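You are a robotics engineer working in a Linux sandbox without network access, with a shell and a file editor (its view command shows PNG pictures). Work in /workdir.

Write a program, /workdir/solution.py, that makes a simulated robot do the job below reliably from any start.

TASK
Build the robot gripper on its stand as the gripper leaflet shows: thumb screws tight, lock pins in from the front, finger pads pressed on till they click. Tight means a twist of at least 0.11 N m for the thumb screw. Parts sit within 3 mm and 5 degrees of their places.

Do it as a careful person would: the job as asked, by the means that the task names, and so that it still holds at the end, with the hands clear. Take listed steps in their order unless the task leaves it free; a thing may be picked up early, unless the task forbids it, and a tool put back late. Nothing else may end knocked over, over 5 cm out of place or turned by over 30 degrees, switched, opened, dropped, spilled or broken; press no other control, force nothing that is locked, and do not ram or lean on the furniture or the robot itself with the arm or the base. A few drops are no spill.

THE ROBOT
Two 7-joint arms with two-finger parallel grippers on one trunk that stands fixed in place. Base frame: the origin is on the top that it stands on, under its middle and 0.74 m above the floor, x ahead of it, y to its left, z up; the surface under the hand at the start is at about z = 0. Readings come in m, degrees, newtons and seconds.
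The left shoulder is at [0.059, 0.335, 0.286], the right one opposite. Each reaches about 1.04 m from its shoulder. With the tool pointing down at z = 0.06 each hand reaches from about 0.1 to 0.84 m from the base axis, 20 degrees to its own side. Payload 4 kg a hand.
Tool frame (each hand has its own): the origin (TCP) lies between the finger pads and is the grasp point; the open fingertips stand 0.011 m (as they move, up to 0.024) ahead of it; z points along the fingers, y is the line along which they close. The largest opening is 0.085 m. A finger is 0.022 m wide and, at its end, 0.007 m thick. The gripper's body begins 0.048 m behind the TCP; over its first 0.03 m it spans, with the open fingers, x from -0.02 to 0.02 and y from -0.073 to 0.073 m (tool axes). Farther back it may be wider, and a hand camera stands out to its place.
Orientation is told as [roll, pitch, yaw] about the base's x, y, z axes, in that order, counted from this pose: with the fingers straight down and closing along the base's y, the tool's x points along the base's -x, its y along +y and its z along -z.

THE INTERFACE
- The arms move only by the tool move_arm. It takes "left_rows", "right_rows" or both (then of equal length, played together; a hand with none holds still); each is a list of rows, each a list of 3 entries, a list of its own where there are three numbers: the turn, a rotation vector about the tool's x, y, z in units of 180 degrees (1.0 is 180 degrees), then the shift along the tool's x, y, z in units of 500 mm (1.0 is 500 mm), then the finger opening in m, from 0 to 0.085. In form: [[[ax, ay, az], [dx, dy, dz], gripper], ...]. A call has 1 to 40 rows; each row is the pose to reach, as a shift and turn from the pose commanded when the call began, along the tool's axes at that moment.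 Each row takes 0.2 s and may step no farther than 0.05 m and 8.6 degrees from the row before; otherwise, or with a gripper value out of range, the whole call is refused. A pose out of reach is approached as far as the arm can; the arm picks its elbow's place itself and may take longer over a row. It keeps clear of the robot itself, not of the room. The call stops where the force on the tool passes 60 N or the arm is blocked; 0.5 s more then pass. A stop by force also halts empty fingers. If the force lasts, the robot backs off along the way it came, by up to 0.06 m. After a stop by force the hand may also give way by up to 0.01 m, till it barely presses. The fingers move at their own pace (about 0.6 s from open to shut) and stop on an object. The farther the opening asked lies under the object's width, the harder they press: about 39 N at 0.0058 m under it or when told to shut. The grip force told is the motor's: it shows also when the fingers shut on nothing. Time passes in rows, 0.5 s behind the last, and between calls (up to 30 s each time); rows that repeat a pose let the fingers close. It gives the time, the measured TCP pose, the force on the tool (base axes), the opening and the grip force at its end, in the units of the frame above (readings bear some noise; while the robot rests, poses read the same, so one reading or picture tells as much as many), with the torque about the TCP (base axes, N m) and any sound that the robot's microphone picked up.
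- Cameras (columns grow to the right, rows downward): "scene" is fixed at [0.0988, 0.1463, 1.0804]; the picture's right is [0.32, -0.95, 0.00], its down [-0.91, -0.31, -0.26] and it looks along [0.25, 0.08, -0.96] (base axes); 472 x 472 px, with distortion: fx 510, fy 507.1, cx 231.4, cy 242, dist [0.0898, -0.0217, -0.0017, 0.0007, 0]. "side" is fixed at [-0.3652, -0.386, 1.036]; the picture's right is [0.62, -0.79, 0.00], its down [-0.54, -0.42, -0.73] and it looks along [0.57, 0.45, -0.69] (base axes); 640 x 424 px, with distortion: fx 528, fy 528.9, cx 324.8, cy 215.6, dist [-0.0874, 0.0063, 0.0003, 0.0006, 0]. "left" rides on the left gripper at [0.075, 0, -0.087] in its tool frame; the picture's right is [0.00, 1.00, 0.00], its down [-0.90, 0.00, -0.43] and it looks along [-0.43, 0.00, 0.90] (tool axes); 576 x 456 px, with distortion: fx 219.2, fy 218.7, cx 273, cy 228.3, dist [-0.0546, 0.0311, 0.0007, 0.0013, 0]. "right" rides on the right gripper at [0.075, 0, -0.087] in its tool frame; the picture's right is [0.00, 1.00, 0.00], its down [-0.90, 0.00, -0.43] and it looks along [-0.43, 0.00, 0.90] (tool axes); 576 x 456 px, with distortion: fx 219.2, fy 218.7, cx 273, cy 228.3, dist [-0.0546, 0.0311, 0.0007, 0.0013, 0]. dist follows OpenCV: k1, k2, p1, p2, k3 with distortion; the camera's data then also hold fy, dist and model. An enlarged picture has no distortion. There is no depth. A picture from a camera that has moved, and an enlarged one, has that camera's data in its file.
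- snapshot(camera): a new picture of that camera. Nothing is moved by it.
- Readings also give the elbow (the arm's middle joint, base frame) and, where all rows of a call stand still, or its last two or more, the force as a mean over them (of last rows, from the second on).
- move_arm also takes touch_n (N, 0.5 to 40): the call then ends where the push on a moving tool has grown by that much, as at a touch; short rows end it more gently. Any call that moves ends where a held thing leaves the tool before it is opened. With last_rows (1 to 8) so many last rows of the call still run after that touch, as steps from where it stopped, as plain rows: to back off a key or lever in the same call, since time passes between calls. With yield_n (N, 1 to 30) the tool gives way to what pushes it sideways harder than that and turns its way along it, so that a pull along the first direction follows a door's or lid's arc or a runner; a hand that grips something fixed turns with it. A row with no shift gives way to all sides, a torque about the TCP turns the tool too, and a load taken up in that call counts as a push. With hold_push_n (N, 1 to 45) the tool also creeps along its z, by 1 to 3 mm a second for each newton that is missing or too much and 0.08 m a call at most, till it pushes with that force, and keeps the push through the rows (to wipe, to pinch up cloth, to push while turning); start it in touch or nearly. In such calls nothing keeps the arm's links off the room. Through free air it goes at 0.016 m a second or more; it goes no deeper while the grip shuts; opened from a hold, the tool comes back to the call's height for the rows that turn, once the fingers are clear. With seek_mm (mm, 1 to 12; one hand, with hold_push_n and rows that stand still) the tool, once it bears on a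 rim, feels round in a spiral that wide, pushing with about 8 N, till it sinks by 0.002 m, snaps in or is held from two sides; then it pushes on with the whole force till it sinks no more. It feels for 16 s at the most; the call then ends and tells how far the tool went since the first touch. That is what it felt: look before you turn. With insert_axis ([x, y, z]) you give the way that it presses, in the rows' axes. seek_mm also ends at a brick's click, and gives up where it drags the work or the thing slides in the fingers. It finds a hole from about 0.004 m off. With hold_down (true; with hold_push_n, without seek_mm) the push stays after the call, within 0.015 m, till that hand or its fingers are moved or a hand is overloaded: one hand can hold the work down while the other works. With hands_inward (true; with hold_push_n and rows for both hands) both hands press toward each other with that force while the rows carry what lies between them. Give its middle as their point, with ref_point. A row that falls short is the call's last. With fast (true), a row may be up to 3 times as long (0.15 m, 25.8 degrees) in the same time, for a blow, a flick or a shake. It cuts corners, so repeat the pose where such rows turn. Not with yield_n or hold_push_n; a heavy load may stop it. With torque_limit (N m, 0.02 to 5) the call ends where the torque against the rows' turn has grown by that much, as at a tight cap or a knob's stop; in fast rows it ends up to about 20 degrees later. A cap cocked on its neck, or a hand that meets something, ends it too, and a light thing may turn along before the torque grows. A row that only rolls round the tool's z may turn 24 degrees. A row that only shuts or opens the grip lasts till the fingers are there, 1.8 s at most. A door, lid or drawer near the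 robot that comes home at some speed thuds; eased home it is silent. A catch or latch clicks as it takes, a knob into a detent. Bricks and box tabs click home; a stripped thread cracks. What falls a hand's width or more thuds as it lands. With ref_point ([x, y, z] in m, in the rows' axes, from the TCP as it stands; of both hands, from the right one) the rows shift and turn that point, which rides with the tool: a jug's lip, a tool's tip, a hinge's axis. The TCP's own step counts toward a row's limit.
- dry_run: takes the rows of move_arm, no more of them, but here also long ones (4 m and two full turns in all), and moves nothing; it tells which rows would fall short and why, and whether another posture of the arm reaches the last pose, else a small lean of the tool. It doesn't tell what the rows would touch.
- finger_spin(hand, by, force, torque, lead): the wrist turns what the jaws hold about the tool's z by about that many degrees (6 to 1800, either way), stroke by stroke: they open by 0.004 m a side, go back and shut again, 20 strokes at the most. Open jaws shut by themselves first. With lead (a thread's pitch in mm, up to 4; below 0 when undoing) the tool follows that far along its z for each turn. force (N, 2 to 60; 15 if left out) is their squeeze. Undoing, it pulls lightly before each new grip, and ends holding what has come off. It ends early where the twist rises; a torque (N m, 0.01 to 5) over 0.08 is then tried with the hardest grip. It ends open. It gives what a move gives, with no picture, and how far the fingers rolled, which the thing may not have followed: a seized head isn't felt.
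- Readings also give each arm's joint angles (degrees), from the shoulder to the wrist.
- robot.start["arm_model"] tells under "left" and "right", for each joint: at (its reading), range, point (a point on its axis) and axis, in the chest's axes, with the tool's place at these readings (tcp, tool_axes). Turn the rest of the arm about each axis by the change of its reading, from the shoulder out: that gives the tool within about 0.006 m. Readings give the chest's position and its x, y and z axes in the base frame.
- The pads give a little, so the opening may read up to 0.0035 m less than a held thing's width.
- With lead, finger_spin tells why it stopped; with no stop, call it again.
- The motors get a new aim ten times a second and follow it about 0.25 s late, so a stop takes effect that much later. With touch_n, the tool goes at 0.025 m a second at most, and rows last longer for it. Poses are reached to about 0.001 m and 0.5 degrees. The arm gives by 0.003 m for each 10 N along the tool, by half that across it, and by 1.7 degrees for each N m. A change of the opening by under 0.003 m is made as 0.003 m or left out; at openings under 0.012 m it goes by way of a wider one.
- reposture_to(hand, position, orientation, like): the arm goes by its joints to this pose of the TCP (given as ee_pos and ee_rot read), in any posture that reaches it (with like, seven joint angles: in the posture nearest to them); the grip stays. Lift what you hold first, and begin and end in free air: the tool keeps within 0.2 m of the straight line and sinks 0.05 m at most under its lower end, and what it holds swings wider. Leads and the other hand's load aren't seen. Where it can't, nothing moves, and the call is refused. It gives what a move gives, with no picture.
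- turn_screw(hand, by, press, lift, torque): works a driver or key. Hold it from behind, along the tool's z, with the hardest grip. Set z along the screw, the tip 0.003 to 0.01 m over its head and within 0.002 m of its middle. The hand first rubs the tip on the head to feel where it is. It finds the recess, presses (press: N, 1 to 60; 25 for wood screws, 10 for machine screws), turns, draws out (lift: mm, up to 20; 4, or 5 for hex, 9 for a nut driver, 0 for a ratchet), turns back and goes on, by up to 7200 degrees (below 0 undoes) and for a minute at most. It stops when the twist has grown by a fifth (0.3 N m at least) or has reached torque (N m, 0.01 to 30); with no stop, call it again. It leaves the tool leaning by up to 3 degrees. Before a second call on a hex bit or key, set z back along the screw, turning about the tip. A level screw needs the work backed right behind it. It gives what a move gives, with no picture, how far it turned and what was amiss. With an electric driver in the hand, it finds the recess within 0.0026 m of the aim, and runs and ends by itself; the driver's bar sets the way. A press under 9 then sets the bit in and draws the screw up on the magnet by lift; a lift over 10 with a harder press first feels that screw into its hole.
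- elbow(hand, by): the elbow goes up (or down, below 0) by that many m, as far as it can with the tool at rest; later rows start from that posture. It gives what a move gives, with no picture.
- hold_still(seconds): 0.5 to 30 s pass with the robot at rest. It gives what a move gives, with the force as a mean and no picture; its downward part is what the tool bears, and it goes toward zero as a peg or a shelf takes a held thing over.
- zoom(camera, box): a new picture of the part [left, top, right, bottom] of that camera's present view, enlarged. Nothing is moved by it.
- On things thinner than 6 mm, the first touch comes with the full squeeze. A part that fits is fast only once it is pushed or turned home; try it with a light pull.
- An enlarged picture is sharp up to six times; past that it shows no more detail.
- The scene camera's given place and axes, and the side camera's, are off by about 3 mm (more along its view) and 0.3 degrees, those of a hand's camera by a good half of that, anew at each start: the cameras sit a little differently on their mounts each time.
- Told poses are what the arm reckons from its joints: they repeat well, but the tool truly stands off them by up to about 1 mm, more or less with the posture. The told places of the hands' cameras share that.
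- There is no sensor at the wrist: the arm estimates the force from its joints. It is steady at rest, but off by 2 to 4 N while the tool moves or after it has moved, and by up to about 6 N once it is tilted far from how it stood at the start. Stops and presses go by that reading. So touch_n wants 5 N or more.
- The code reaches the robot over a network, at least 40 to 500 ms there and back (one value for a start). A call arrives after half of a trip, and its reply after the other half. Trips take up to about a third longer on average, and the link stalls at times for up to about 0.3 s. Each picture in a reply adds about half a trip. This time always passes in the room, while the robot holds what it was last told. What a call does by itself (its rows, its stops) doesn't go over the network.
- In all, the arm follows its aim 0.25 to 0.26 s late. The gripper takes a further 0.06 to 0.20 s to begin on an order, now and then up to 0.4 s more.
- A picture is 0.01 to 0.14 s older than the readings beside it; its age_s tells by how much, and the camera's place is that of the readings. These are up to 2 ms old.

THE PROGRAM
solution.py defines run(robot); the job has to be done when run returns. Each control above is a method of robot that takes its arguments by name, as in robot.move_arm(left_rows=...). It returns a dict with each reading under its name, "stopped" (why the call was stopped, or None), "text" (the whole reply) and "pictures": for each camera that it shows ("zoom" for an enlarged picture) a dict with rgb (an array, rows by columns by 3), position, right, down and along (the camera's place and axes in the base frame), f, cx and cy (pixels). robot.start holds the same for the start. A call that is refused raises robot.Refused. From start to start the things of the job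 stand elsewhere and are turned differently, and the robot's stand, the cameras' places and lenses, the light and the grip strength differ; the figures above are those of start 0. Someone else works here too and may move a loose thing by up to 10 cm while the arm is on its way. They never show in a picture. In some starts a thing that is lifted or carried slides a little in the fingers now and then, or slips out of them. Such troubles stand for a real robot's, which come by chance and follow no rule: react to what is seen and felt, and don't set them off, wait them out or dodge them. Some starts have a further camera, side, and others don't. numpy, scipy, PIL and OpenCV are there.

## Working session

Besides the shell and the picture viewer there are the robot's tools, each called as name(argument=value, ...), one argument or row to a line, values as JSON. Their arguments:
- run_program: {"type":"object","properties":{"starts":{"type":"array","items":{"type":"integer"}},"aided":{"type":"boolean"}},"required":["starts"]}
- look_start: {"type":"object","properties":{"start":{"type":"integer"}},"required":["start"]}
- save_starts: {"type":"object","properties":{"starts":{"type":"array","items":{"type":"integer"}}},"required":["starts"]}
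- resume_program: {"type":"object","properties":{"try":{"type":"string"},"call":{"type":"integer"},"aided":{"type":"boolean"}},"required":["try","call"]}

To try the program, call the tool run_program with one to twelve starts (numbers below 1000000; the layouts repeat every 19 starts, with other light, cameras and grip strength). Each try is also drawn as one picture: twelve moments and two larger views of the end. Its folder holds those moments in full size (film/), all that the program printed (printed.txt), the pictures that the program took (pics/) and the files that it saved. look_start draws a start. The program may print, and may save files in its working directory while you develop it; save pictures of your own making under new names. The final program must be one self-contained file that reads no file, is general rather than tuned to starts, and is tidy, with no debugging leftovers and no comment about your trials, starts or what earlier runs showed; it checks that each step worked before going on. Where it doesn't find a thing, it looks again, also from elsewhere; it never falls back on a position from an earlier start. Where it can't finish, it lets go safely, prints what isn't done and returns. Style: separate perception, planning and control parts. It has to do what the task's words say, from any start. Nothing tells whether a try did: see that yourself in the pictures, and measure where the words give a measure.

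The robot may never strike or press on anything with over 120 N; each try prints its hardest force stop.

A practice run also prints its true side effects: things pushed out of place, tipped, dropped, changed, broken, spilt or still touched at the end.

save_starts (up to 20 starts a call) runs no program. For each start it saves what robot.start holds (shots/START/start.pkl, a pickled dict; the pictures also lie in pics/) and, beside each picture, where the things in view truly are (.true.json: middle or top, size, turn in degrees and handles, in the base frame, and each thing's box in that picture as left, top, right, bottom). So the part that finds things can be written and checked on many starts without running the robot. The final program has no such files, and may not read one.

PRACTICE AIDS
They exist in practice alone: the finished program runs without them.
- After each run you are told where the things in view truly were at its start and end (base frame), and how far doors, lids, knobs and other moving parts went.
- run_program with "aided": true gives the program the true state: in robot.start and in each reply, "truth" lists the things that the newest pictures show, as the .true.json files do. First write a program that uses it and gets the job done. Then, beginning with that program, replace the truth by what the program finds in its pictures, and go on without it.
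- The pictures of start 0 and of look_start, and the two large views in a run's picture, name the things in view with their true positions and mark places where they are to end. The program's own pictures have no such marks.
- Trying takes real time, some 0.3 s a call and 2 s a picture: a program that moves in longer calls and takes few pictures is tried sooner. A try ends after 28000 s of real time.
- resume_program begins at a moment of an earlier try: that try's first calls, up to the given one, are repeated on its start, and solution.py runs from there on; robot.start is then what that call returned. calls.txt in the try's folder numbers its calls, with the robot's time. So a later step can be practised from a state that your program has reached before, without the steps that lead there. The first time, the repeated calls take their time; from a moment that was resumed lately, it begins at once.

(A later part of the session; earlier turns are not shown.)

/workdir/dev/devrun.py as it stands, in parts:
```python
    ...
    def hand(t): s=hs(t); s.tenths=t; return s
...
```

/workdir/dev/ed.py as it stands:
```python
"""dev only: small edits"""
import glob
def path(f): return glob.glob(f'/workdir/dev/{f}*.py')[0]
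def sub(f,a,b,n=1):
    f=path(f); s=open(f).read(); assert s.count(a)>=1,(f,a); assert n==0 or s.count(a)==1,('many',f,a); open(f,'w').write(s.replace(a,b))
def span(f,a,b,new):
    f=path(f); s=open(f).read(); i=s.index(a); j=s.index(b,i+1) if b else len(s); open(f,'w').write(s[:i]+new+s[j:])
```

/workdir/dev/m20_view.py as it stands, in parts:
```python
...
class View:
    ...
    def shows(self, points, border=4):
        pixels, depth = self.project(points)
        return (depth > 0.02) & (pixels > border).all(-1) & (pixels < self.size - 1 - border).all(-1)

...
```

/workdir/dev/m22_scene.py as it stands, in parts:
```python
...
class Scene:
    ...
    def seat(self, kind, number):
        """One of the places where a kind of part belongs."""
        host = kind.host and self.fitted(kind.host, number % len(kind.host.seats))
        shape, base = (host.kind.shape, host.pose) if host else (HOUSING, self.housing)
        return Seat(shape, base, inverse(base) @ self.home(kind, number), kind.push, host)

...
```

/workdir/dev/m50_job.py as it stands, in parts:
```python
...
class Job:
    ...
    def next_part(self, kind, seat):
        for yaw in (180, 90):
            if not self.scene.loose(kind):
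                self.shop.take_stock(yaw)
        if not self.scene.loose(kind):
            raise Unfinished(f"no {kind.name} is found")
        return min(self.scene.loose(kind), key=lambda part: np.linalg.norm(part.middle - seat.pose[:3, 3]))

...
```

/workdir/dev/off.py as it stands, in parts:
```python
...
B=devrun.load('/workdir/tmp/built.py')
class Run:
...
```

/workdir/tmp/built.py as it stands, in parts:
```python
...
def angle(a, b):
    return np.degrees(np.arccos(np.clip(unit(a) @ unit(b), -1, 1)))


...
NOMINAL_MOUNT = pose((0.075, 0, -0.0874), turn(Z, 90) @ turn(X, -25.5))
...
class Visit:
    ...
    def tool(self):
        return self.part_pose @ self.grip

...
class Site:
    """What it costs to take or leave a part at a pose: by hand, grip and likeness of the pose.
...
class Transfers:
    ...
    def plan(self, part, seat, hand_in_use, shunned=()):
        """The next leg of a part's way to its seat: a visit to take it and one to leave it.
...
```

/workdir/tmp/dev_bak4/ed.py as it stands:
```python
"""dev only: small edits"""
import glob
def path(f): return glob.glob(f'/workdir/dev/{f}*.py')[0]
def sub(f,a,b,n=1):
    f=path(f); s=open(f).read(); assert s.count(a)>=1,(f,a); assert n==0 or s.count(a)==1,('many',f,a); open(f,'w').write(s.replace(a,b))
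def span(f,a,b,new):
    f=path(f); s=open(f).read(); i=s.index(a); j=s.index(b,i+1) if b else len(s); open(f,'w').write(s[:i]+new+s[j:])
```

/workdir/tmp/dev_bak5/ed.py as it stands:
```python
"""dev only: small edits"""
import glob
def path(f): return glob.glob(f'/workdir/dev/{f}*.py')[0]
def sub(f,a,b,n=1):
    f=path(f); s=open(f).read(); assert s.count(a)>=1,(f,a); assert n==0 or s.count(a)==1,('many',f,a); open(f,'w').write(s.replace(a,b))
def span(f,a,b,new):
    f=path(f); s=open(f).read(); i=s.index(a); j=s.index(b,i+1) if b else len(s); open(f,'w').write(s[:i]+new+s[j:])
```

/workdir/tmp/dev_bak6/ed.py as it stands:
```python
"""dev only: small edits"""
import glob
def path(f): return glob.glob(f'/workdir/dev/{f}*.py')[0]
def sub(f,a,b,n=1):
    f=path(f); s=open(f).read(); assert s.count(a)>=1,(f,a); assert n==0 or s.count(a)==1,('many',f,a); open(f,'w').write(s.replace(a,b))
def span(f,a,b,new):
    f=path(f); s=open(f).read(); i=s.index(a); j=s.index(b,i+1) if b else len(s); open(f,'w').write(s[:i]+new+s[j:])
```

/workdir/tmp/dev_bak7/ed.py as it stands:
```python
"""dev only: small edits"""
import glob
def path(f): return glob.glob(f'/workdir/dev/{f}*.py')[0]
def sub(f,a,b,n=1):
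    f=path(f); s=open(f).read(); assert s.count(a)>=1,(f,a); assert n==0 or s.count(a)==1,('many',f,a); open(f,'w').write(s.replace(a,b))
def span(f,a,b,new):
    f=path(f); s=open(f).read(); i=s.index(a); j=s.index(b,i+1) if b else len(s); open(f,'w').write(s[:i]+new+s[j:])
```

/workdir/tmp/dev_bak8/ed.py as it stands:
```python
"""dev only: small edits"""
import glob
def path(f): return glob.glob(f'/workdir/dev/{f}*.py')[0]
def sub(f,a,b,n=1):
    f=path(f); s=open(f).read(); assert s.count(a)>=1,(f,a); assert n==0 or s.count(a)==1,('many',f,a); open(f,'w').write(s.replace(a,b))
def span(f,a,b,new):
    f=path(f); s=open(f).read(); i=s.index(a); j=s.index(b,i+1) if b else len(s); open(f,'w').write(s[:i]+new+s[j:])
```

View /workdir/tmp/a.png

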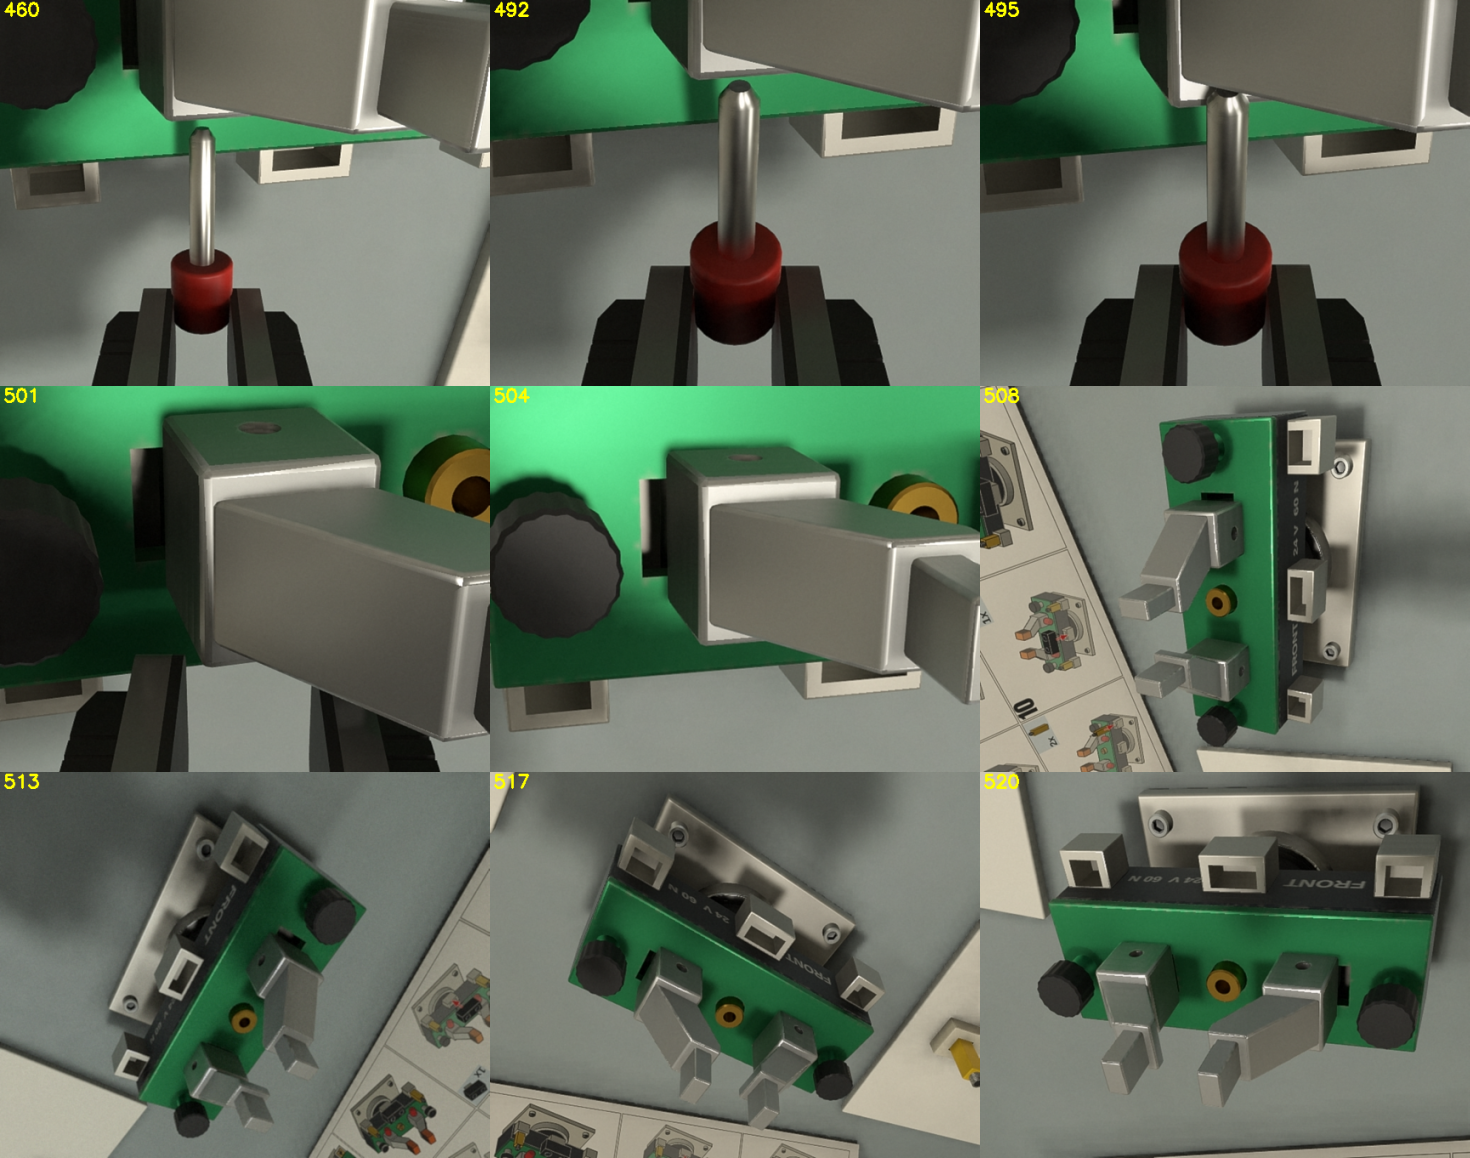

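```bash
cd /workdir; cat tmp/t4.py; cat dev/off.py; cat dev/m50_job.py
```

```text
import sys; sys.path.insert(0,'/workdir/dev')
from off import *
for n in ('0701','0746','0774','0811','0942','0947'):
    f=sorted(f for f in glob.glob(f'/workdir/runs/041_start1004/dump/{n}_*_pad.pkl'))[0]
    d=devrun.undump(B,f); T=d['found']; print(n,fmt(T),fmt(B.socket_down(T,d['views'],d['others'])))
r=Run('041_start1004'); job=r.job(740); sc=job.scene
pad=sc.loose(B.PAD)[0]
pad.pose=B.pose(np.array([309.46,-433.24,8.09])/1000,B.turn(B.Z,92.6))@B.pose(2*B.PAD.shape.middle,B.turn(B.X,180))
import time
for k in range(4):
    t=time.time(); seat=sc.seat(B.PAD,1); a,b,stop=job.transfers.plan(pad,seat,'right',[]); print(a.hand,fmt(a.tool),fmt(b.tool),fmt(b.part_pose),stop is seat,round(time.time()-t,1))
    if stop is seat: break
    pad.pose=b.part_pose
"""dev only: rebuilds views of a run offline"""
import sys; sys.path.insert(0,'/workdir/dev')
import devrun,glob,re,os,json,cv2,numpy as np
from devrun import fmt
B=devrun.load('/workdir/tmp/built.py')
class Run:
    def __init__(s,run):
        s.d=f'/workdir/runs/{run}'; s.log=open(s.d+'/log.txt').read()
        s.calls=[int(m) for m in re.findall(r'^#(\d+) zoom',s.log,re.M)]
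        s.fs=sorted(glob.glob(s.d+'/pics/*_zoom.png'),key=lambda f:int(os.path.basename(f).split('_')[0]))[-len(s.calls):]
    def job(s,n):
        k=max(int(re.search(r'state_(\d+)',f).group(1)) for f in glob.glob(s.d+'/state_*.pkl') if int(re.search(r'state_(\d+)',f).group(1))<=n)
        return devrun.restore(B,None,f'{s.d}/state_{k}.pkl')
    def view(s,n,job=None):
        job=job or s.job(n); f=s.fs[s.calls.index(n)]; j=json.load(open(f[:-4]+'.json')); rgb=cv2.imread(f)[...,::-1].copy()
        told=B.pose(j['position'],np.array([j['right'],j['down'],j['along']]).T)
        best=None
        for m in re.finditer(r'^#(\d+) \w+ ([lr]) .*?> (\S+) (\S+) (\S+) \| (\S+) (\S+) (\S+) F .*? w([\d.]+)',s.log,re.M):
            if int(m.group(1))>n: break
            v=list(map(float,m.groups()[2:])); T=B.pose(np.array(v[:3])/1000,B.Rotation.from_euler('xyz',v[3:6],degrees=True).as_matrix()@B.TOOL_DOWN)
            if np.linalg.norm((T@B.NOMINAL_MOUNT)[:3,3]-told[:3,3])<0.006: best=(m.group(2),T,v[6]/1000)
        arm=job.shop.arms['left' if best[0]=='l' else 'right']
        v=B.View(dict(rgb=rgb,f=j['f'],cx=j['cx'],cy=j['cy']),best[1]@arm.mount,[(B.hand_shape(best[2]),best[1])]); v.rgb=rgb; v.n=n; v.tool=best[1]; return v
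def draw(v,things,colours=((255,0,255),(0,255,0),(0,255,255))):
    im=v.rgb[...,::-1].copy()
    for k,(shape,T) in enumerate(things):
        eye=B.place(B.inverse(T),v.eye); p,a,w=shape.outline(eye,shape.edges_facing(eye)); P=B.place(T,p); P=P[v.open_to(P)]
        for q in v.project(P)[0]: cv2.circle(im,(int(q[0]*16),int(q[1]*16)),13,colours[k%len(colours)],-1,cv2.LINE_AA,4)
    return im
def show(ims,cols=3,k=.75):
    ims=[cv2.resize(i,None,fx=k,fy=k,interpolation=cv2.INTER_AREA) for i in ims]
    h=max(i.shape[0] for i in ims);w=max(i.shape[1] for i in ims); cols=min(cols,len(ims))
    M=np.zeros((h*((len(ims)+cols-1)//cols),w*cols,3),np.uint8)
    for k,i in enumerate(ims): M[k//cols*h:k//cols*h+i.shape[0],k%cols*w:k%cols*w+i.shape[1]]=i
    cv2.imwrite('/workdir/tmp/a.png',M)
from m42_handle import *
# ---8<---
# ============================================================================
# The job
# ============================================================================


class Job:
    """The leaflet's steps, one part after the other."""

    ATTEMPTS = 13

    def __init__(self, robot):
        self.shop = Workshop(robot)
        self.scene = self.shop.scene
        self.transfers = Transfers(self.shop.motions, self.scene)
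        self.handling, self.astray = None, []

    def prepare(self):
        self.shop.find_stand()
        self.shop.take_stock()

    def next_part(self, kind, seat):
        for yaw in (180, 90):
            if not self.scene.loose(kind):
                self.shop.take_stock(yaw)
        if not self.scene.loose(kind):
            raise Unfinished(f"no {kind.name} is found")
        return min(self.scene.loose(kind), key=lambda part: np.linalg.norm(part.middle - seat.pose[:3, 3]))

    def deliver(self, visit=None, stop=None):
        """Leaves the held part in a seat or holder, planning anew if it slides; failing that, on the bench.

        Gives the seat or holder that it is in.
        """
        handling, part, hand = self.handling, self.handling.part, self.handling.arm.hand
        for _ in range(3 if stop else 0):
            if not handling.suits(visit):
                visit = handling.seen and self.transfers.seat_site(part, stop, handling.grip).best_visit([hand], False)
            if not visit:
                break
            handling.carry(visit)
            views = handling.put_in(stop) if handling.suits(visit) else None
            if views:
                if not stop.push and not self.scene.remeasure(part, views):
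                    raise Lost(part, "didn't stay in its holder")
                return stop
        if stop:
            raise Trouble(f"the {part.kind.name} doesn't go in")
        for _ in range(2):
            if not (visit and handling.suits(visit)):
                visit = self.transfers.set_aside(part, hand, handling.grip, visit)
            handling.carry(visit)
            if handling.suits(visit) or not handling.seen:
                break
        handling.lay_down()
        return None

    def move_on(self, part, seat, shunned):
        """Takes a part one leg on its way; true if that leg ends in its seat."""
        taking, leaving, stop = self.transfers.plan(part, seat, self.shop.in_use, shunned)
        self.handling = Handling(self.shop, part, taking)
        self.handling.take()
        return self.deliver(leaving, stop) is seat

    def let_go(self):
        """Puts down what a hand still holds, and lifts the hands clear."""
        handling = self.handling
        if handling and handling.aloft:
            handling.check_width()
            handling.arm.rise()
            self.deliver()
        elif handling and handling.held is not None:
            handling.release()
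        self.handling = None
        self.shop.lift_hands()

    def recover(self):
        """Clears up after trouble: empties the hands and looks for the parts that have gone astray."""
        self.let_go()
        while self.astray:
            self.shop.find_again(self.astray.pop())

    def standing_out(self, part, number):
        """How far a part stands out of its seat, by a look from two sides; a rack in the wrong tooth counts so too."""
        misfit = self.scene.misfit(part, number, self.shop.look_at_assembly())
        note("misfit", misfit)
        if misfit is None:
            raise Lost(part, "isn't seen in its seat")
        if part.kind is PINION:
            self.scene.slide_jaws(self.scene.closed + np.radians(heading(misfit[:3, 0])) * PITCH_RADIUS)
        if part.kind is RACK and number == 0:
            self.scene.slide_jaws(self.scene.closed + misfit[0, 3])
        elif part.kind is RACK and abs(misfit[0, 3]) > 0.0032:
            return abs(misfit[0, 3])
        return misfit[2, 3] + part.kind.shape.radius * np.radians(max(0.0, angle(misfit[:3, 2], Z) - 2))

    def secure(self, part, number, tolerance):
        """Checks a part that has been put in, and tightens it if it is a screw; true if it is home."""
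        proud = self.standing_out(part, number)
        if part.kind is SCREW and proud < SCREW.falls + 0.0025:
            if not tighten(self.shop, self.scene.seat(SCREW, number)):
                return False
            proud = self.standing_out(part, number)
        home = proud < tolerance or (part.clicked and proud < 0.003)
        if home:
            part.number, part.pose = number, self.scene.home(part.kind, number)
        return home

    def persist(self, step, attempts):
        """Tries a step till it tells that it is done, clearing up after each trouble; false if it never does.

        The step gets the number of the attempt and the tool's poses at which something went wrong.
        """
        shunned = []
        for attempt in range(attempts):
            try:
                self.recover()
                if step(attempt, shunned):
                    return True
            except Lost as lost:
                print(f"Looking again: {lost}.")
                self.astray += [lost.part] * (lost.part.number is None)
            except Trouble as trouble:
                print(f"Trying again: {trouble}.")
                shunned += [self.handling.visit.tool] if self.handling else []
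        return False

    def fit_part(self, kind, number):
        def step(attempt, shunned):
            seat = self.scene.seat(kind, number)
            part, tolerance = self.next_part(kind, seat), 0.0018 if attempt < 4 else 0.0025
            return ((seat.holds(part) and self.secure(part, number, tolerance))
                    or (self.move_on(part, seat, shunned) and self.secure(part, number, tolerance)))

        if not self.persist(step, self.ATTEMPTS):
            raise Unfinished(f"the {kind.name} couldn't be fitted")

    def centre_jaws(self, tolerance):
        """Slides the jaws back to their places, if they have left them."""
        def step(attempt, shunned):
            shift = self.scene.rack_shift
            note("closed", shift)
            if abs(shift) < tolerance:
                return True
            handles = [self.scene.fitted(PAD, n) or self.scene.fitted(FINGER, n) or self.scene.fitted(RACK, n)
                       for n in (attempt % 2, 1 - attempt % 2)]
            for part in filter(None, handles):
                visit = self.transfers.nudge(part, -(shift + np.sign(shift) * BACKLASH) * part.pose[:3, 0])
                if visit:
                    self.handling = Handling(self.shop, part, visit)
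                    self.handling.nudge()
                    self.scene.slide_jaws(self.scene.closed - shift)
                    self.shop.look_at_assembly()
                    return False
            return True

        self.persist(step, 4)

    def undone(self):
        """The (kind, number) pairs of the seats that are still empty, in the leaflet's order."""
        return [(kind, number) for kind in STEPS for number in range(len(kind.seats))
                if not self.scene.fitted(kind, number)]

    def inspect(self):
        """Looks the gripper over; a part that has come out of its seat counts as loose again."""
        def step(*_):
            views = self.shop.look_at_assembly()
            for part in self.scene.parts:
                if part.kind in (PIN, PAD, SENSOR, CAMERA):
                    misfit = self.scene.misfit(part, part.number, views)
                    part.number = None if misfit is None or misfit[2, 3] > 0.003 else part.number
            return True

        self.persist(step, 3)

    def build(self):
        for _ in range(2):
            for kind, number in self.undone():
                self.fit_part(kind, number)
                if kind is not PINION:
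                    self.centre_jaws(0.002)
            self.centre_jaws(0.0005)
            self.inspect()
            if not self.undone():
                return

    def withdraw(self):
        """Lets go of everything and takes both hands well clear."""
        def step(*_):
            for arm in self.shop.arms.values():
                self.shop.park(arm)
            return True

        self.astray = []
        self.persist(step, 4)

    def work(self):
        """Does the job; whatever ends it, the hands let go and withdraw, and what is left undone is told."""
        try:
            self.prepare()
            self.build()
        except Exception as reason:
            print(f"Giving up: {reason} ({type(reason).__name__}).")
        self.withdraw()
        names = [kind.name for kind, _ in self.undone()]
        print(f"Not done: {', '.join(names)}." if names else "The gripper is built.")


def run(robot):
    Job(robot).work()
```

```bash
cd /workdir; python - <<'E'
import sys; sys.path.insert(0,'dev')
from ed import sub
sub('m33','''    rest is the site at which a part that is left here comes to lie.
    """

    STEEPEST = 62
''','''    It costs extra if the hand's camera is behind a seat's mouth, from where a tilt of the part hardly shows.
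    rest is the site at which a part that is left here comes to lie.
    """

    STEEPEST, BLIND = 62, 6.0
''')
sub('m33','''        self.cost, self.checked = np.array([cost, cost]), np.isinf(cost).all(1)
''','''        if seat:
            cameras = self.grips.tools[:, :3, :3] @ NOMINAL_MOUNT[:3, 3]
            cost += self.BLIND * (cameras @ (self.way[0] @ self.poses[:, :3, :3]).T < 0)
        self.cost, self.checked = np.array([cost, cost]), np.isinf(cost).all(1)
''')
E
cat > tmp/t5.py <<'E'
import sys; sys.path.insert(0,'/workdir/dev')
from off import *
import time
runs=sys.argv[1:]
for run in runs:
    r=Run(run)
    for k,n in re.findall(r'^==== lock pin (\d) \(state_(\d+)\)',r.log,re.M):
        out=[]
        for blind in (0,3,6,14):
            B.Site.BLIND=blind
            job=r.job(int(n)); sc=job.scene; seat=sc.seat(B.PIN,int(k)); part=job.next_part(B.PIN,seat)
            a,b,stop=job.transfers.plan(part,seat,job.shop.in_use,[])
            tilt=lambda T:round(B.angle(T[:3,2],-B.Z))
            isblind=stop is seat and b.tool[0,0]>0
            out.append(f"{a.hand[0]} {tilt(a.tool)}>{tilt(b.tool)} {'BLIND' if isblind else 'seat' if stop is seat else 'bench'}")
            if not isblind: break
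        print(run,'L%d'%(int(run.split('start')[1])%19),k,' | '.join(out),flush=True)
E
timeout 560 python tmp/t5.py $(cd runs; ls -d 043_* 042_start10{09,10,16,17,18} 041_start100{0,2,3,4,5,6,7,8} 041_start1011) 2>&1 | grep -v '^  [*.]\|^=='
```

```text
041_start1000 L12 0 l 15>15 seat
041_start1000 L12 1 l 1>0 seat
041_start1002 L14 0 l 1>15 BLIND | l 15>15 seat
041_start1002 L14 1 r 1>0 seat
041_start1003 L15 0 r 1>15 seat
041_start1003 L15 1 l 47>17 bench
041_start1004 L16 0 l 1>15 seat
041_start1004 L16 1 r 1>0 seat
041_start1005 L17 0 l 15>15 seat
041_start1005 L17 1 l 1>0 seat
041_start1006 L18 0 l 16>15 BLIND | l 15>15 seat
041_start1006 L18 1 r 15>15 BLIND | r 30>0 seat
041_start1007 L0 0 l 1>15 seat
041_start1007 L0 1 l 15>0 seat
041_start1008 L1 0 l 30>15 seat
041_start1008 L1 1 l 1>7 bench
041_start1011 L4 0 l 15>15 seat
041_start1011 L4 1 l 1>15 seat
042_start1009 L2 0 r 1>15 seat
042_start1009 L2 1 l 15>0 seat
042_start1010 L3 0 r 1>15 seat
042_start1010 L3 1 r 15>0 seat
042_start1016 L9 0 l 45>15 BLIND | l 45>15 seat
042_start1016 L9 1 r 1>0 seat
042_start1017 L10 0 l 15>15 BLIND | l 15>15 seat
042_start1017 L10 1 r 15>15 BLIND | r 15>0 seat
042_start1018 L11 0 r 1>15 seat
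042_start1018 L11 1 r 15>15 BLIND | r 30>15 seat
043_start2000 L5 0 l 15>15 BLIND | l 30>15 seat
043_start2000 L5 1 r 45>0 seat
043_start2001 L6 0 l 1>15 BLIND | l 1>15 seat
043_start2001 L6 1 r 15>0 seat
043_start2002 L7 0 r 1>15 seat
043_start2002 L7 1 r 15>0 seat
043_start2003 L8 0 r 1>15 seat
043_start2003 L8 1 r 15>0 seat
043_start2004 L9 0 r 45>15 BLIND | r 45>15 seat
043_start2004 L9 1 r 1>0 seat
043_start2005 L10 0 l 15>15 BLIND | l 15>15 seat
043_start2005 L10 1 r 15>15 BLIND | l 30>0 seat
043_start2006 L11 0 r 1>15 seat
043_start2006 L11 1 r 15>15 BLIND | r 30>0 seat
043_start2007 L12 0 l 15>15 seat
043_start2007 L12 1 l 1>0 seat
043_start2008 L13 0 l 1>15 seat
043_start2008 L13 1 r 1>0 seat
043_start2009 L14 0 l 1>15 BLIND | l 15>15 seat
043_start2009 L14 1 r 1>0 seat
```

```bash
cd /workdir; python - <<'E'
import sys; sys.path.insert(0,'dev')
from ed import sub
sub('m33','STEEPEST, BLIND = 62, 6.0','STEEPEST, BLIND = 62, 4.0')
sub('m42','[0 * Z, *ring, -3.1 * MM * Z, 3.1 * MM * Z]','[0 * Z, *ring]')
E
diff -r dev tmp/dev_bak8 -x __pycache__; dev/sol "cached=False"
```

```text
diff -r -x __pycache__ dev/m33_grasp.py tmp/dev_bak8/m33_grasp.py
87d86
<     It costs extra if the hand's camera is behind a seat's mouth, from where a tilt of the part hardly shows.
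91c90
<     STEEPEST, BLIND = 62, 4.0
---
>     STEEPEST = 62
101,103d99
<         if seat:
<             cameras = self.grips.tools[:, :3, :3] @ NOMINAL_MOUNT[:3, 3]
<             cost += self.BLIND * (cameras @ (self.way[0] @ self.poses[:, :3, :3]).T < 0)
```

run_program(
  starts=[2010,2012,2013,2015,2019,2020,2023,2024,2025,2028],
)

```text
start 2010: the program ran to its end; ended at 1483 s after 741 calls; force stops 0; side effects: none; picture: runs/044_start2010/film.png
truly, at the start (base frame, m): jaw rack middle [0.064, 0.219, 0.018], turned -56.0 degrees; gripper finger middle [0.329, 0.346, 0.042], turned -129.0 degrees; lock pin middle [0.205, 0.347, 0.026], turned -85.0 degrees; jaw sensor middle [0.274, 0.191, 0.033], turned -85.0 degrees; jaw rack middle [0.119, -0.007, 0.018], turned -171.0 degrees; gripper finger middle [0.359, -0.113, 0.042], turned -93.0 degrees; lock pin middle [0.234, -0.122, 0.026], turned -93.0 degrees; jaw sensor middle [0.281, -0.286, 0.033], turned -93.0 degrees; jaw pinion middle [0.315, 0.222, 0.02], turned -116.0 degrees; gripper cover middle [0.348, -0.239, 0.019], turned -93.0 degrees; wrist camera middle [0.147, -0.208, 0.01], turned 145.0 degrees; finger pad middle [0.203, 0.209, 0.019], turned 42.0 degrees; thumb screw middle [0.27, 0.243, 0.027], turned 95.0 degrees; finger pad middle [0.216, -0.27, 0.019], turned -93.0 degrees; thumb screw middle [0.284, -0.234, 0.027], turned 87.0 degrees; gripper leaflet middle [0.521, 0.096, 0.133], turned -94.0 degrees
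truly, at the end (base frame, m): jaw rack middle [0.265, 0.053, 0.076], turned 90.0 degrees; gripper finger middle [0.258, 0.032, 0.109], turned 90.0 degrees; lock pin middle [0.251, 0.026, 0.085], turned 96.0 degrees; jaw sensor middle [0.225, 0.122, 0.069], turned 89.0 degrees; jaw rack middle [0.252, 0.068, 0.076], turned -90.0 degrees; gripper finger middle [0.259, 0.09, 0.109], turned -90.0 degrees; lock pin middle [0.252, 0.095, 0.085], turned -91.0 degrees; jaw sensor middle [0.225, -0.002, 0.069], turned 90.0 degrees; jaw pinion middle [0.258, 0.06, 0.07], turned 150.0 degrees; gripper cover middle [0.258, 0.06, 0.073], turned 90.0 degrees; wrist camera middle [0.22, 0.06, 0.063], turned -90.0 degrees; finger pad middle [0.259, 0.08, 0.136], turned -91.0 degrees; thumb screw middle [0.258, 0.124, 0.081], turned -44.0 degrees; finger pad middle [0.258, 0.042, 0.136], turned 90.0 degrees; thumb screw middle [0.258, -0.004, 0.081], turned 137.0 degrees
The gripper is built.
calls 741 cpu 242

start 2012: the program ran to its end; ended at 1841 s after 780 calls; force stops 0; side effects: none; picture: runs/044_start2012/film.png
truly, at the start (base frame, m): jaw rack middle [0.46, 0.596, 0.026], turned -125.0 degrees; gripper finger middle [0.452, 0.669, 0.042], turned 161.0 degrees; lock pin middle [0.339, 0.699, 0.026], turned -98.0 degrees; jaw sensor middle [0.371, 0.531, 0.033], turned -98.0 degrees; jaw rack middle [0.14, 0.419, 0.018], turned -108.0 degrees; gripper finger middle [0.438, 0.217, 0.042], turned -97.0 degrees; lock pin middle [0.313, 0.217, 0.026], turned -97.0 degrees; jaw sensor middle [0.348, 0.05, 0.033], turned -97.0 degrees; jaw pinion middle [0.282, 0.718, 0.016], turned 105.0 degrees; gripper cover middle [0.418, 0.092, 0.019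], turned -97.0 degrees; wrist camera middle [0.17, 0.118, 0.01], turned 8.0 degrees; finger pad middle [0.307, 0.553, 0.019], turned -98.0 degrees; thumb screw middle [0.396, 0.563, 0.026], turned -163.0 degrees; finger pad middle [0.287, 0.081, 0.019], turned 70.0 degrees; thumb screw middle [0.355, 0.102, 0.027], turned 83.0 degrees; left parts board middle [0.379, 0.613, 0.018], turned -98.0 degrees
truly, at the end (base frame, m): jaw rack middle [0.351, 0.419, 0.076], turned -90.0 degrees; gripper finger middle [0.359, 0.382, 0.109], turned 90.0 degrees; lock pin middle [0.352, 0.375, 0.085], turned -89.0 degrees; jaw sensor middle [0.325, 0.472, 0.069], turned 90.0 degrees; jaw rack middle [0.365, 0.403, 0.076], turned 90.0 degrees; gripper finger middle [0.358, 0.439, 0.109], turned -90.0 degrees; lock pin middle [0.352, 0.445, 0.085], turned -90.0 degrees; jaw sensor middle [0.325, 0.348, 0.069], turned 90.0 degrees; jaw pinion middle [0.358, 0.41, 0.07], turned 150.0 degrees; gripper cover middle [0.358, 0.41, 0.073], turned -90.0 degrees; wrist camera middle [0.32, 0.41, 0.063], turned -90.0 degrees; finger pad middle [0.358, 0.429, 0.136], turned 90.0 degrees; thumb screw middle [0.358, 0.474, 0.081], turned -106.0 degrees; finger pad middle [0.359, 0.392, 0.136], turned -90.0 degrees; thumb screw middle [0.358, 0.346, 0.081], turned 140.0 degrees
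The gripper is built.
calls 780 cpu 248

start 2013: the program ran to its end; ended at 3179 s after 1070 calls; force stops 0; side effects: none; picture: runs/044_start2013/film.png
truly, at the start (base frame, m): jaw rack middle [0.182, 0.365, 0.018], turned 70.0 degrees; gripper finger middle [0.325, 0.206, 0.042], turned -107.0 degrees; lock pin middle [0.222, 0.254, 0.026], turned -100.0 degrees; jaw sensor middle [0.249, 0.086, 0.033], turned -100.0 degrees; jaw rack middle [0.097, 0.078, 0.018], turned 106.0 degrees; gripper finger middle [0.365, -0.152, 0.042], turned -93.0 degrees; lock pin middle [0.241, -0.16, 0.026], turned -93.0 degrees; jaw sensor middle [0.288, -0.324, 0.033], turned -93.0 degrees; jaw pinion middle [0.346, 0.348, 0.012], turned 77.0 degrees; gripper cover middle [0.355, -0.278, 0.019], turned -93.0 degrees; wrist camera middle [0.191, -0.44, 0.01], turned -87.0 degrees; finger pad middle [0.186, 0.109, 0.019], turned -100.0 degrees; thumb screw middle [0.258, 0.137, 0.027], turned 80.0 degrees; finger pad middle [0.223, -0.309, 0.019], turned -93.0 degrees; thumb screw middle [0.291, -0.272, 0.027], turned 87.0 degrees; gripper leaflet middle [0.53, -0.115, 0.133], turned -96.0 degrees
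truly, at the end (base frame, m): jaw rack middle [0.265, -0.047, 0.076], turned 90.0 degrees; gripper finger middle [0.259, -0.011, 0.109], turned -90.0 degrees; lock pin middle [0.222, 0.254, 0.026], turned -100.0 degrees; jaw sensor middle [0.249, 0.086, 0.033], turned -100.0 degrees; jaw rack middle [0.252, -0.032, 0.076], turned -90.0 degrees; gripper finger middle [0.401, -0.153, 0.017], turned -115.0 degrees; lock pin middle [0.241, -0.16, 0.026], turned -93.0 degrees; jaw sensor middle [0.288, -0.324, 0.033], turned -93.0 degrees; jaw pinion middle [0.258, -0.04, 0.07], turned -27.0 degrees; gripper cover middle [0.258, -0.04, 0.073], turned 90.0 degrees; wrist camera middle [0.191, -0.44, 0.01], turned -87.0 degrees; finger pad middle [0.186, 0.109, 0.019], turned -100.0 degrees; thumb screw middle [0.258, 0.024, 0.081], turned -56.0 degrees; finger pad middle [0.223, -0.309, 0.019], turned -93.0 degrees; thumb screw middle [0.258, -0.104, 0.081], turned 139.0 degrees
Trying again: the left arm was stopped on its way (stopped (left hand): the held thing left the tool).
Looking again: the cover has slipped out of the fingers.
Looking again: the finger isn't where it was.
Looking again: the finger can't be gripped as it seems to lie.
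Looking again: the finger can't be gripped as it seems to lie.
Looking again: the finger can't be gripped as it seems to lie.
Looking again: the finger isn't where it was.
Looking again: the finger can't be gripped as it seems to lie.
Looking again: the finger can't be gripped as it seems to lie.
Giving up: no finger is found (Unfinished).
Not done: finger, lock pin, lock pin, finger pad, finger pad, sensor, sensor, wrist camera.
calls 1070 cpu 2565

start 2015: the program ran to its end; ended at 1841 s after 817 calls; force stops 0; side effects: none; picture: runs/044_start2015/film.png
truly, at the start (base frame, m): jaw rack middle [0.146, 0.577, 0.018], turned -97.0 degrees; gripper finger middle [0.36, 0.69, 0.042], turned -90.0 degrees; lock pin middle [0.236, 0.674, 0.026], turned -90.0 degrees; jaw sensor middle [0.292, 0.513, 0.033], turned -90.0 degrees; jaw rack middle [0.2, 0.332, 0.018], turned 111.0 degrees; gripper finger middle [0.288, 0.209, 0.042], turned -111.0 degrees; lock pin middle [0.156, 0.196, 0.026], turned -93.0 degrees; jaw sensor middle [0.202, 0.032, 0.033], turned -93.0 degrees; jaw pinion middle [0.493, 0.63, 0.012], turned 163.0 degrees; gripper cover middle [0.269, 0.079, 0.019], turned -93.0 degrees; wrist camera middle [0.18, 0.39, 0.01], turned 34.0 degrees; finger pad middle [0.226, 0.525, 0.019], turned -90.0 degrees; thumb screw middle [0.292, 0.565, 0.027], turned 90.0 degrees; finger pad middle [0.137, 0.048, 0.019], turned -93.0 degrees; thumb screw middle [0.205, 0.084, 0.027], turned 87.0 degrees; right parts board middle [0.203, 0.114, 0.018], turned -93.0 degrees
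truly, at the end (base frame, m): jaw rack middle [0.315, 0.353, 0.076], turned 90.0 degrees; gripper finger middle [0.308, 0.332, 0.109], turned 90.0 degrees; lock pin middle [0.302, 0.326, 0.085], turned -90.0 degrees; jaw sensor middle [0.275, 0.422, 0.069], turned -90.0 degrees; jaw rack middle [0.302, 0.369, 0.076], turned -90.0 degrees; gripper finger middle [0.309, 0.39, 0.109], turned -90.0 degrees; lock pin middle [0.302, 0.396, 0.085], turned -92.0 degrees; jaw sensor middle [0.275, 0.298, 0.069], turned 90.0 degrees; jaw pinion middle [0.308, 0.36, 0.07], turned 59.0 degrees; gripper cover middle [0.308, 0.36, 0.073], turned -90.0 degrees; wrist camera middle [0.27, 0.36, 0.063], turned -90.0 degrees; finger pad middle [0.309, 0.38, 0.136], turned 90.0 degrees; thumb screw middle [0.308, 0.424, 0.081], turned -114.0 degrees; finger pad middle [0.308, 0.342, 0.136], turned 90.0 degrees; thumb screw middle [0.308, 0.296, 0.081], turned -164.0 degrees
The gripper is built.
calls 817 cpu 240

start 2019: the program ran to its end; ended at 1508 s after 759 calls; force stops 0; side effects: none; picture: runs/044_start2019/film.png
truly, at the start (base frame, m): jaw rack middle [0.076, 0.181, 0.018], turned -177.0 degrees; gripper finger middle [0.343, 0.363, 0.042], turned -84.0 degrees; lock pin middle [0.221, 0.335, 0.026], turned -84.0 degrees; jaw sensor middle [0.292, 0.181, 0.033], turned -84.0 degrees; jaw rack middle [0.098, 0.004, 0.018], turned 134.0 degrees; gripper finger middle [0.324, -0.145, 0.042], turned 174.0 degrees; lock pin middle [0.209, -0.211, 0.026], turned -60.0 degrees; jaw sensor middle [0.339, -0.321, 0.033], turned -60.0 degrees; jaw pinion middle [0.463, 0.356, 0.012], turned -150.0 degrees; gripper cover middle [0.369, -0.246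, 0.019], turned -60.0 degrees; wrist camera middle [0.375, 0.071, 0.01], turned -52.0 degrees; finger pad middle [0.216, 0.206, 0.019], turned -113.0 degrees; thumb screw middle [0.287, 0.232, 0.027], turned 96.0 degrees; finger pad middle [0.269, -0.311, 0.019], turned -134.0 degrees; thumb screw middle [0.303, -0.232, 0.018], turned 31.0 degrees; gripper leaflet middle [0.581, -0.052, 0.133], turned -98.0 degrees
truly, at the end (base frame, m): jaw rack middle [0.315, 0.003, 0.076], turned 90.0 degrees; gripper finger middle [0.308, -0.018, 0.109], turned 90.0 degrees; lock pin middle [0.302, -0.024, 0.085], turned -92.0 degrees; jaw sensor middle [0.275, 0.072, 0.069], turned 90.0 degrees; jaw rack middle [0.301, 0.018, 0.076], turned -90.0 degrees; gripper finger middle [0.308, 0.039, 0.109], turned -90.0 degrees; lock pin middle [0.301, 0.045, 0.085], turned -90.0 degrees; jaw sensor middle [0.275, -0.052, 0.069], turned 90.0 degrees; jaw pinion middle [0.308, 0.01, 0.07], turned 123.0 degrees; gripper cover middle [0.308, 0.01, 0.073], turned 89.0 degrees; wrist camera middle [0.27, 0.01, 0.063], turned -90.0 degrees; finger pad middle [0.308, 0.029, 0.136], turned 90.0 degrees; thumb screw middle [0.308, 0.074, 0.081], turned -22.0 degrees; finger pad middle [0.308, -0.008, 0.136], turned -90.0 degrees; thumb screw middle [0.308, -0.054, 0.081], turned 131.0 degrees
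The gripper is built.
calls 759 cpu 261

start 2020: the program ran to its end; ended at 1944 s after 926 calls; force stops 0; side effects: none; picture: runs/044_start2020/film.png
truly, at the start (base frame, m): jaw rack middle [0.569, 0.288, 0.018], turned 39.0 degrees; gripper finger middle [0.383, 0.297, 0.042], turned -62.0 degrees; lock pin middle [0.248, 0.281, 0.026], turned -78.0 degrees; jaw sensor middle [0.336, 0.135, 0.033], turned -78.0 degrees; jaw rack middle [0.183, -0.099, 0.018], turned 166.0 degrees; gripper finger middle [0.341, -0.189, 0.042], turned -97.0 degrees; lock pin middle [0.217, -0.189, 0.026], turned -97.0 degrees; jaw sensor middle [0.252, -0.356, 0.033], turned -97.0 degrees; jaw pinion middle [0.275, 0.031, 0.012], turned -60.0 degrees; gripper cover middle [0.322, -0.314, 0.019], turned -97.0 degrees; wrist camera middle [0.148, -0.246, 0.016], turned -139.0 degrees; finger pad middle [0.275, 0.119, 0.019], turned 113.0 degrees; thumb screw middle [0.325, 0.186, 0.027], turned 102.0 degrees; finger pad middle [0.211, -0.32, 0.019], turned 155.0 degrees; thumb screw middle [0.259, -0.304, 0.027], turned 83.0 degrees; gripper leaflet middle [0.614, -0.013, 0.133], turned -74.0 degrees
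truly, at the end (base frame, m): jaw rack middle [0.365, -0.048, 0.076], turned 90.0 degrees; gripper finger middle [0.359, -0.069, 0.109], turned 90.0 degrees; lock pin middle [0.351, -0.075, 0.085], turned -91.0 degrees; jaw sensor middle [0.325, 0.022, 0.069], turned 90.0 degrees; jaw rack middle [0.352, -0.032, 0.076], turned -90.0 degrees; gripper finger middle [0.359, -0.012, 0.109], turned -90.0 degrees; lock pin middle [0.352, -0.005, 0.085], turned -90.0 degrees; jaw sensor middle [0.325, -0.102, 0.069], turned 90.0 degrees; jaw pinion middle [0.358, -0.04, 0.07], turned 2.0 degrees; gripper cover middle [0.358, -0.04, 0.073], turned 90.0 degrees; wrist camera middle [0.32, -0.04, 0.063], turned -90.0 degrees; finger pad middle [0.359, -0.022, 0.136], turned -90.0 degrees; thumb screw middle [0.358, 0.024, 0.081], turned -115.0 degrees; finger pad middle [0.359, -0.06, 0.136], turned 90.0 degrees; thumb screw middle [0.358, -0.104, 0.081], turned 138.0 degrees
Looking again: the rack isn't where it was.
Trying again: the right arm was stopped on its way (stopped (right hand): the held thing left the tool).
Looking again: the rack has slipped out of the fingers.
Looking again: the rack isn't where it was.
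Looking again: the rack isn't where it was.
The gripper is built.
calls 926 cpu 625

start 2023: the program ran to its end; ended at 1986 s after 940 calls; force stops 0; side effects: none; picture: runs/044_start2023/film.png
truly, at the start (base frame, m): jaw rack middle [0.422, 0.001, 0.018], turned -122.0 degrees; gripper finger middle [0.293, 0.185, 0.042], turned -95.0 degrees; lock pin middle [0.168, 0.18, 0.026], turned -95.0 degrees; jaw sensor middle [0.21, 0.015, 0.033], turned -95.0 degrees; jaw rack middle [0.211, -0.139, 0.018], turned -74.0 degrees; gripper finger middle [0.349, -0.277, 0.042], turned 155.0 degrees; lock pin middle [0.208, -0.302, 0.026], turned -86.0 degrees; jaw sensor middle [0.275, -0.459, 0.033], turned -86.0 degrees; jaw pinion middle [0.163, -0.01, 0.02], turned -11.0 degrees; gripper cover middle [0.336, -0.405, 0.019], turned -86.0 degrees; wrist camera middle [0.508, -0.17, 0.01], turned 95.0 degrees; finger pad middle [0.149, 0.045, 0.019], turned 6.0 degrees; thumb screw middle [0.214, 0.067, 0.027], turned 85.0 degrees; finger pad middle [0.209, -0.452, 0.019], turned -86.0 degrees; thumb screw middle [0.272, -0.407, 0.027], turned 94.0 degrees; gripper leaflet middle [0.644, -0.075, 0.133], turned -85.0 degrees
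truly, at the end (base frame, m): jaw rack middle [0.351, -0.132, 0.076], turned -89.0 degrees; gripper finger middle [0.358, -0.169, 0.109], turned 90.0 degrees; lock pin middle [0.351, -0.175, 0.085], turned -89.0 degrees; jaw sensor middle [0.325, -0.078, 0.069], turned 90.0 degrees; jaw rack middle [0.365, -0.148, 0.076], turned 90.0 degrees; gripper finger middle [0.358, -0.111, 0.109], turned -89.0 degrees; lock pin middle [0.351, -0.105, 0.085], turned -87.0 degrees; jaw sensor middle [0.325, -0.202, 0.069], turned 90.0 degrees; jaw pinion middle [0.358, -0.14, 0.07], turned 32.0 degrees; gripper cover middle [0.358, -0.14, 0.073], turned -90.0 degrees; wrist camera middle [0.32, -0.14, 0.063], turned -90.0 degrees; finger pad middle [0.358, -0.121, 0.136], turned -90.0 degrees; thumb screw middle [0.358, -0.076, 0.081], turned -39.0 degrees; finger pad middle [0.358, -0.159, 0.136], turned 90.0 degrees; thumb screw middle [0.358, -0.204, 0.081], turned -175.0 degrees
Looking again: the cover has slipped out of the fingers.
Trying again: the left hand was stopped on its way out (stopped in row 3 (left hand): the held thing left the tool).
Looking again: the finger has slipped out of the fingers.
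Trying again: the right arm was stopped on its way (stopped (right hand): the held thing left the tool).
Looking again: the finger has slipped out of the fingers.
Looking again: the wrist camera isn't where it was.
The gripper is built.
calls 940 cpu 301

start 2024: the program ran to its end; ended at 1704 s after 888 calls; force stops 0; side effects: none; picture: runs/044_start2024/film.png
truly, at the start (base frame, m): jaw rack middle [0.346, 0.494, 0.018], turned 132.0 degrees; gripper finger middle [0.402, 0.365, 0.042], turned 29.0 degrees; lock pin middle [0.286, 0.374, 0.026], turned -90.0 degrees; jaw sensor middle [0.342, 0.213, 0.033], turned -90.0 degrees; jaw rack middle [0.281, 0.141, 0.018], turned 174.0 degrees; gripper finger middle [0.268, 0.014, 0.042], turned -68.0 degrees; lock pin middle [0.159, -0.048, 0.026], turned -68.0 degrees; jaw sensor middle [0.272, -0.175, 0.033], turned -68.0 degrees; jaw pinion middle [0.23, 0.276, 0.017], turned 131.0 degrees; gripper cover middle [0.312, -0.105, 0.019], turned -68.0 degrees; wrist camera middle [0.262, 0.069, 0.01], turned 0.0 degrees; finger pad middle [0.289, 0.209, 0.019], turned 88.0 degrees; thumb screw middle [0.342, 0.265, 0.027], turned 90.0 degrees; finger pad middle [0.207, -0.19, 0.019], turned -68.0 degrees; thumb screw middle [0.252, -0.127, 0.027], turned 112.0 degrees; gripper leaflet middle [0.594, -0.065, 0.133], turned -93.0 degrees
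truly, at the end (base frame, m): jaw rack middle [0.365, 0.052, 0.076], turned 90.0 degrees; gripper finger middle [0.359, 0.031, 0.109], turned 90.0 degrees; lock pin middle [0.352, 0.025, 0.085], turned -91.0 degrees; jaw sensor middle [0.325, 0.122, 0.069], turned 90.0 degrees; jaw rack middle [0.352, 0.068, 0.076], turned -90.0 degrees; gripper finger middle [0.358, 0.089, 0.109], turned -90.0 degrees; lock pin middle [0.352, 0.095, 0.085], turned -90.0 degrees; jaw sensor middle [0.325, -0.002, 0.069], turned 90.0 degrees; jaw pinion middle [0.358, 0.06, 0.07], turned -149.0 degrees; gripper cover middle [0.359, 0.06, 0.073], turned -90.0 degrees; wrist camera middle [0.32, 0.06, 0.063], turned -90.0 degrees; finger pad middle [0.358, 0.079, 0.136], turned -90.0 degrees; thumb screw middle [0.358, 0.124, 0.081], turned -42.0 degrees; finger pad middle [0.359, 0.041, 0.136], turned -90.0 degrees; thumb screw middle [0.358, -0.004, 0.081], turned 134.0 degrees
Looking again: the pinion isn't where it was.
Trying again: the right hand was stopped on its way out (stopped in row 3 (right hand): the held thing left the tool).
Looking again: the pinion has slipped out of the fingers.
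Trying again: the left arm was stopped on its way (stopped (left hand): the held thing left the tool).
Looking again: the finger pad has slipped out of the fingers.
The gripper is built.
calls 888 cpu 264

start 2025: the program ran to its end; ended at 1529 s after 775 calls; force stops 0; side effects: none; picture: runs/044_start2025/film.png
truly, at the start (base frame, m): jaw rack middle [0.271, 0.126, 0.024], turned 96.0 degrees; gripper finger middle [0.39, 0.346, 0.042], turned -67.0 degrees; lock pin middle [0.276, 0.342, 0.026], turned -89.0 degrees; jaw sensor middle [0.335, 0.182, 0.033], turned -89.0 degrees; jaw rack middle [0.156, 0.024, 0.018], turned 29.0 degrees; gripper finger middle [0.446, -0.129, 0.042], turned -95.0 degrees; lock pin middle [0.321, -0.133, 0.026], turned -95.0 degrees; jaw sensor middle [0.362, -0.298, 0.033], turned -95.0 degrees; jaw pinion middle [0.473, 0.281, 0.012], turned 91.0 degrees; gripper cover middle [0.43, -0.254, 0.019], turned -95.0 degrees; wrist camera middle [0.271, -0.02, 0.01], turned 88.0 degrees; finger pad middle [0.269, 0.193, 0.019], turned -89.0 degrees; thumb screw middle [0.334, 0.234, 0.027], turned 91.0 degrees; finger pad middle [0.297, -0.28, 0.019], turned -95.0 degrees; thumb screw middle [0.366, -0.247, 0.027], turned 85.0 degrees; left parts board middle [0.33, 0.264, 0.018], turned -89.0 degrees
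truly, at the end (base frame, m): jaw rack middle [0.352, 0.069, 0.076], turned -90.0 degrees; gripper finger middle [0.359, 0.032, 0.109], turned 90.0 degrees; lock pin middle [0.352, 0.026, 0.085], turned -92.0 degrees; jaw sensor middle [0.325, 0.122, 0.069], turned -90.0 degrees; jaw rack middle [0.365, 0.053, 0.076], turned 90.0 degrees; gripper finger middle [0.359, 0.09, 0.109], turned -90.0 degrees; lock pin middle [0.352, 0.096, 0.085], turned -91.0 degrees; jaw sensor middle [0.325, -0.002, 0.069], turned -90.0 degrees; jaw pinion middle [0.358, 0.06, 0.07], turned -2.0 degrees; gripper cover middle [0.358, 0.06, 0.073], turned -90.0 degrees; wrist camera middle [0.32, 0.06, 0.063], turned -90.0 degrees; finger pad middle [0.359, 0.08, 0.136], turned 90.0 degrees; thumb screw middle [0.358, 0.124, 0.081], turned -42.0 degrees; finger pad middle [0.359, 0.042, 0.136], turned -90.0 degrees; thumb screw middle [0.358, -0.004, 0.081], turned 139.0 degrees
The gripper is built.
calls 775 cpu 229

start 2028: the program ran to its end; ended at 1582 s after 776 calls; force stops 0; side effects: none; picture: runs/044_start2028/film.png
truly, at the start (base frame, m): jaw rack middle [0.56, 0.109, 0.018], turned 65.0 degrees; gripper finger middle [0.27, 0.207, 0.042], turned -81.0 degrees; lock pin middle [0.15, 0.172, 0.026], turned -81.0 degrees; jaw sensor middle [0.231, 0.022, 0.033], turned -81.0 degrees; jaw rack middle [0.153, -0.165, 0.018], turned -92.0 degrees; gripper finger middle [0.426, -0.303, 0.042], turned 1.0 degrees; lock pin middle [0.282, -0.315, 0.026], turned -93.0 degrees; jaw sensor middle [0.33, -0.479, 0.033], turned -93.0 degrees; jaw pinion middle [0.252, -0.105, 0.012], turned -151.0 degrees; gripper cover middle [0.397, -0.432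, 0.019], turned -93.0 degrees; wrist camera middle [0.255, -0.173, 0.01], turned -121.0 degrees; finger pad middle [0.165, 0.042, 0.019], turned -166.0 degrees; thumb screw middle [0.223, 0.074, 0.027], turned 99.0 degrees; finger pad middle [0.265, -0.464, 0.019], turned -93.0 degrees; thumb screw middle [0.333, -0.427, 0.027], turned 87.0 degrees; right parts board middle [0.33, -0.397, 0.018], turned -93.0 degrees
truly, at the end (base frame, m): jaw rack middle [0.365, -0.147, 0.076], turned 90.0 degrees; gripper finger middle [0.359, -0.168, 0.109], turned 90.0 degrees; lock pin middle [0.352, -0.174, 0.085], turned -90.0 degrees; jaw sensor middle [0.325, -0.078, 0.069], turned 90.0 degrees; jaw rack middle [0.351, -0.131, 0.076], turned -90.0 degrees; gripper finger middle [0.358, -0.111, 0.109], turned -90.0 degrees; lock pin middle [0.351, -0.105, 0.085], turned -88.0 degrees; jaw sensor middle [0.325, -0.202, 0.069], turned 90.0 degrees; jaw pinion middle [0.358, -0.14, 0.07], turned 121.0 degrees; gripper cover middle [0.358, -0.14, 0.073], turned -90.0 degrees; wrist camera middle [0.32, -0.14, 0.063], turned -91.0 degrees; finger pad middle [0.358, -0.121, 0.136], turned 90.0 degrees; thumb screw middle [0.358, -0.076, 0.081], turned -41.0 degrees; finger pad middle [0.359, -0.158, 0.136], turned 90.0 degrees; thumb screw middle [0.358, -0.204, 0.081], turned -72.0 degrees
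The gripper is built.
calls 776 cpu 246
```

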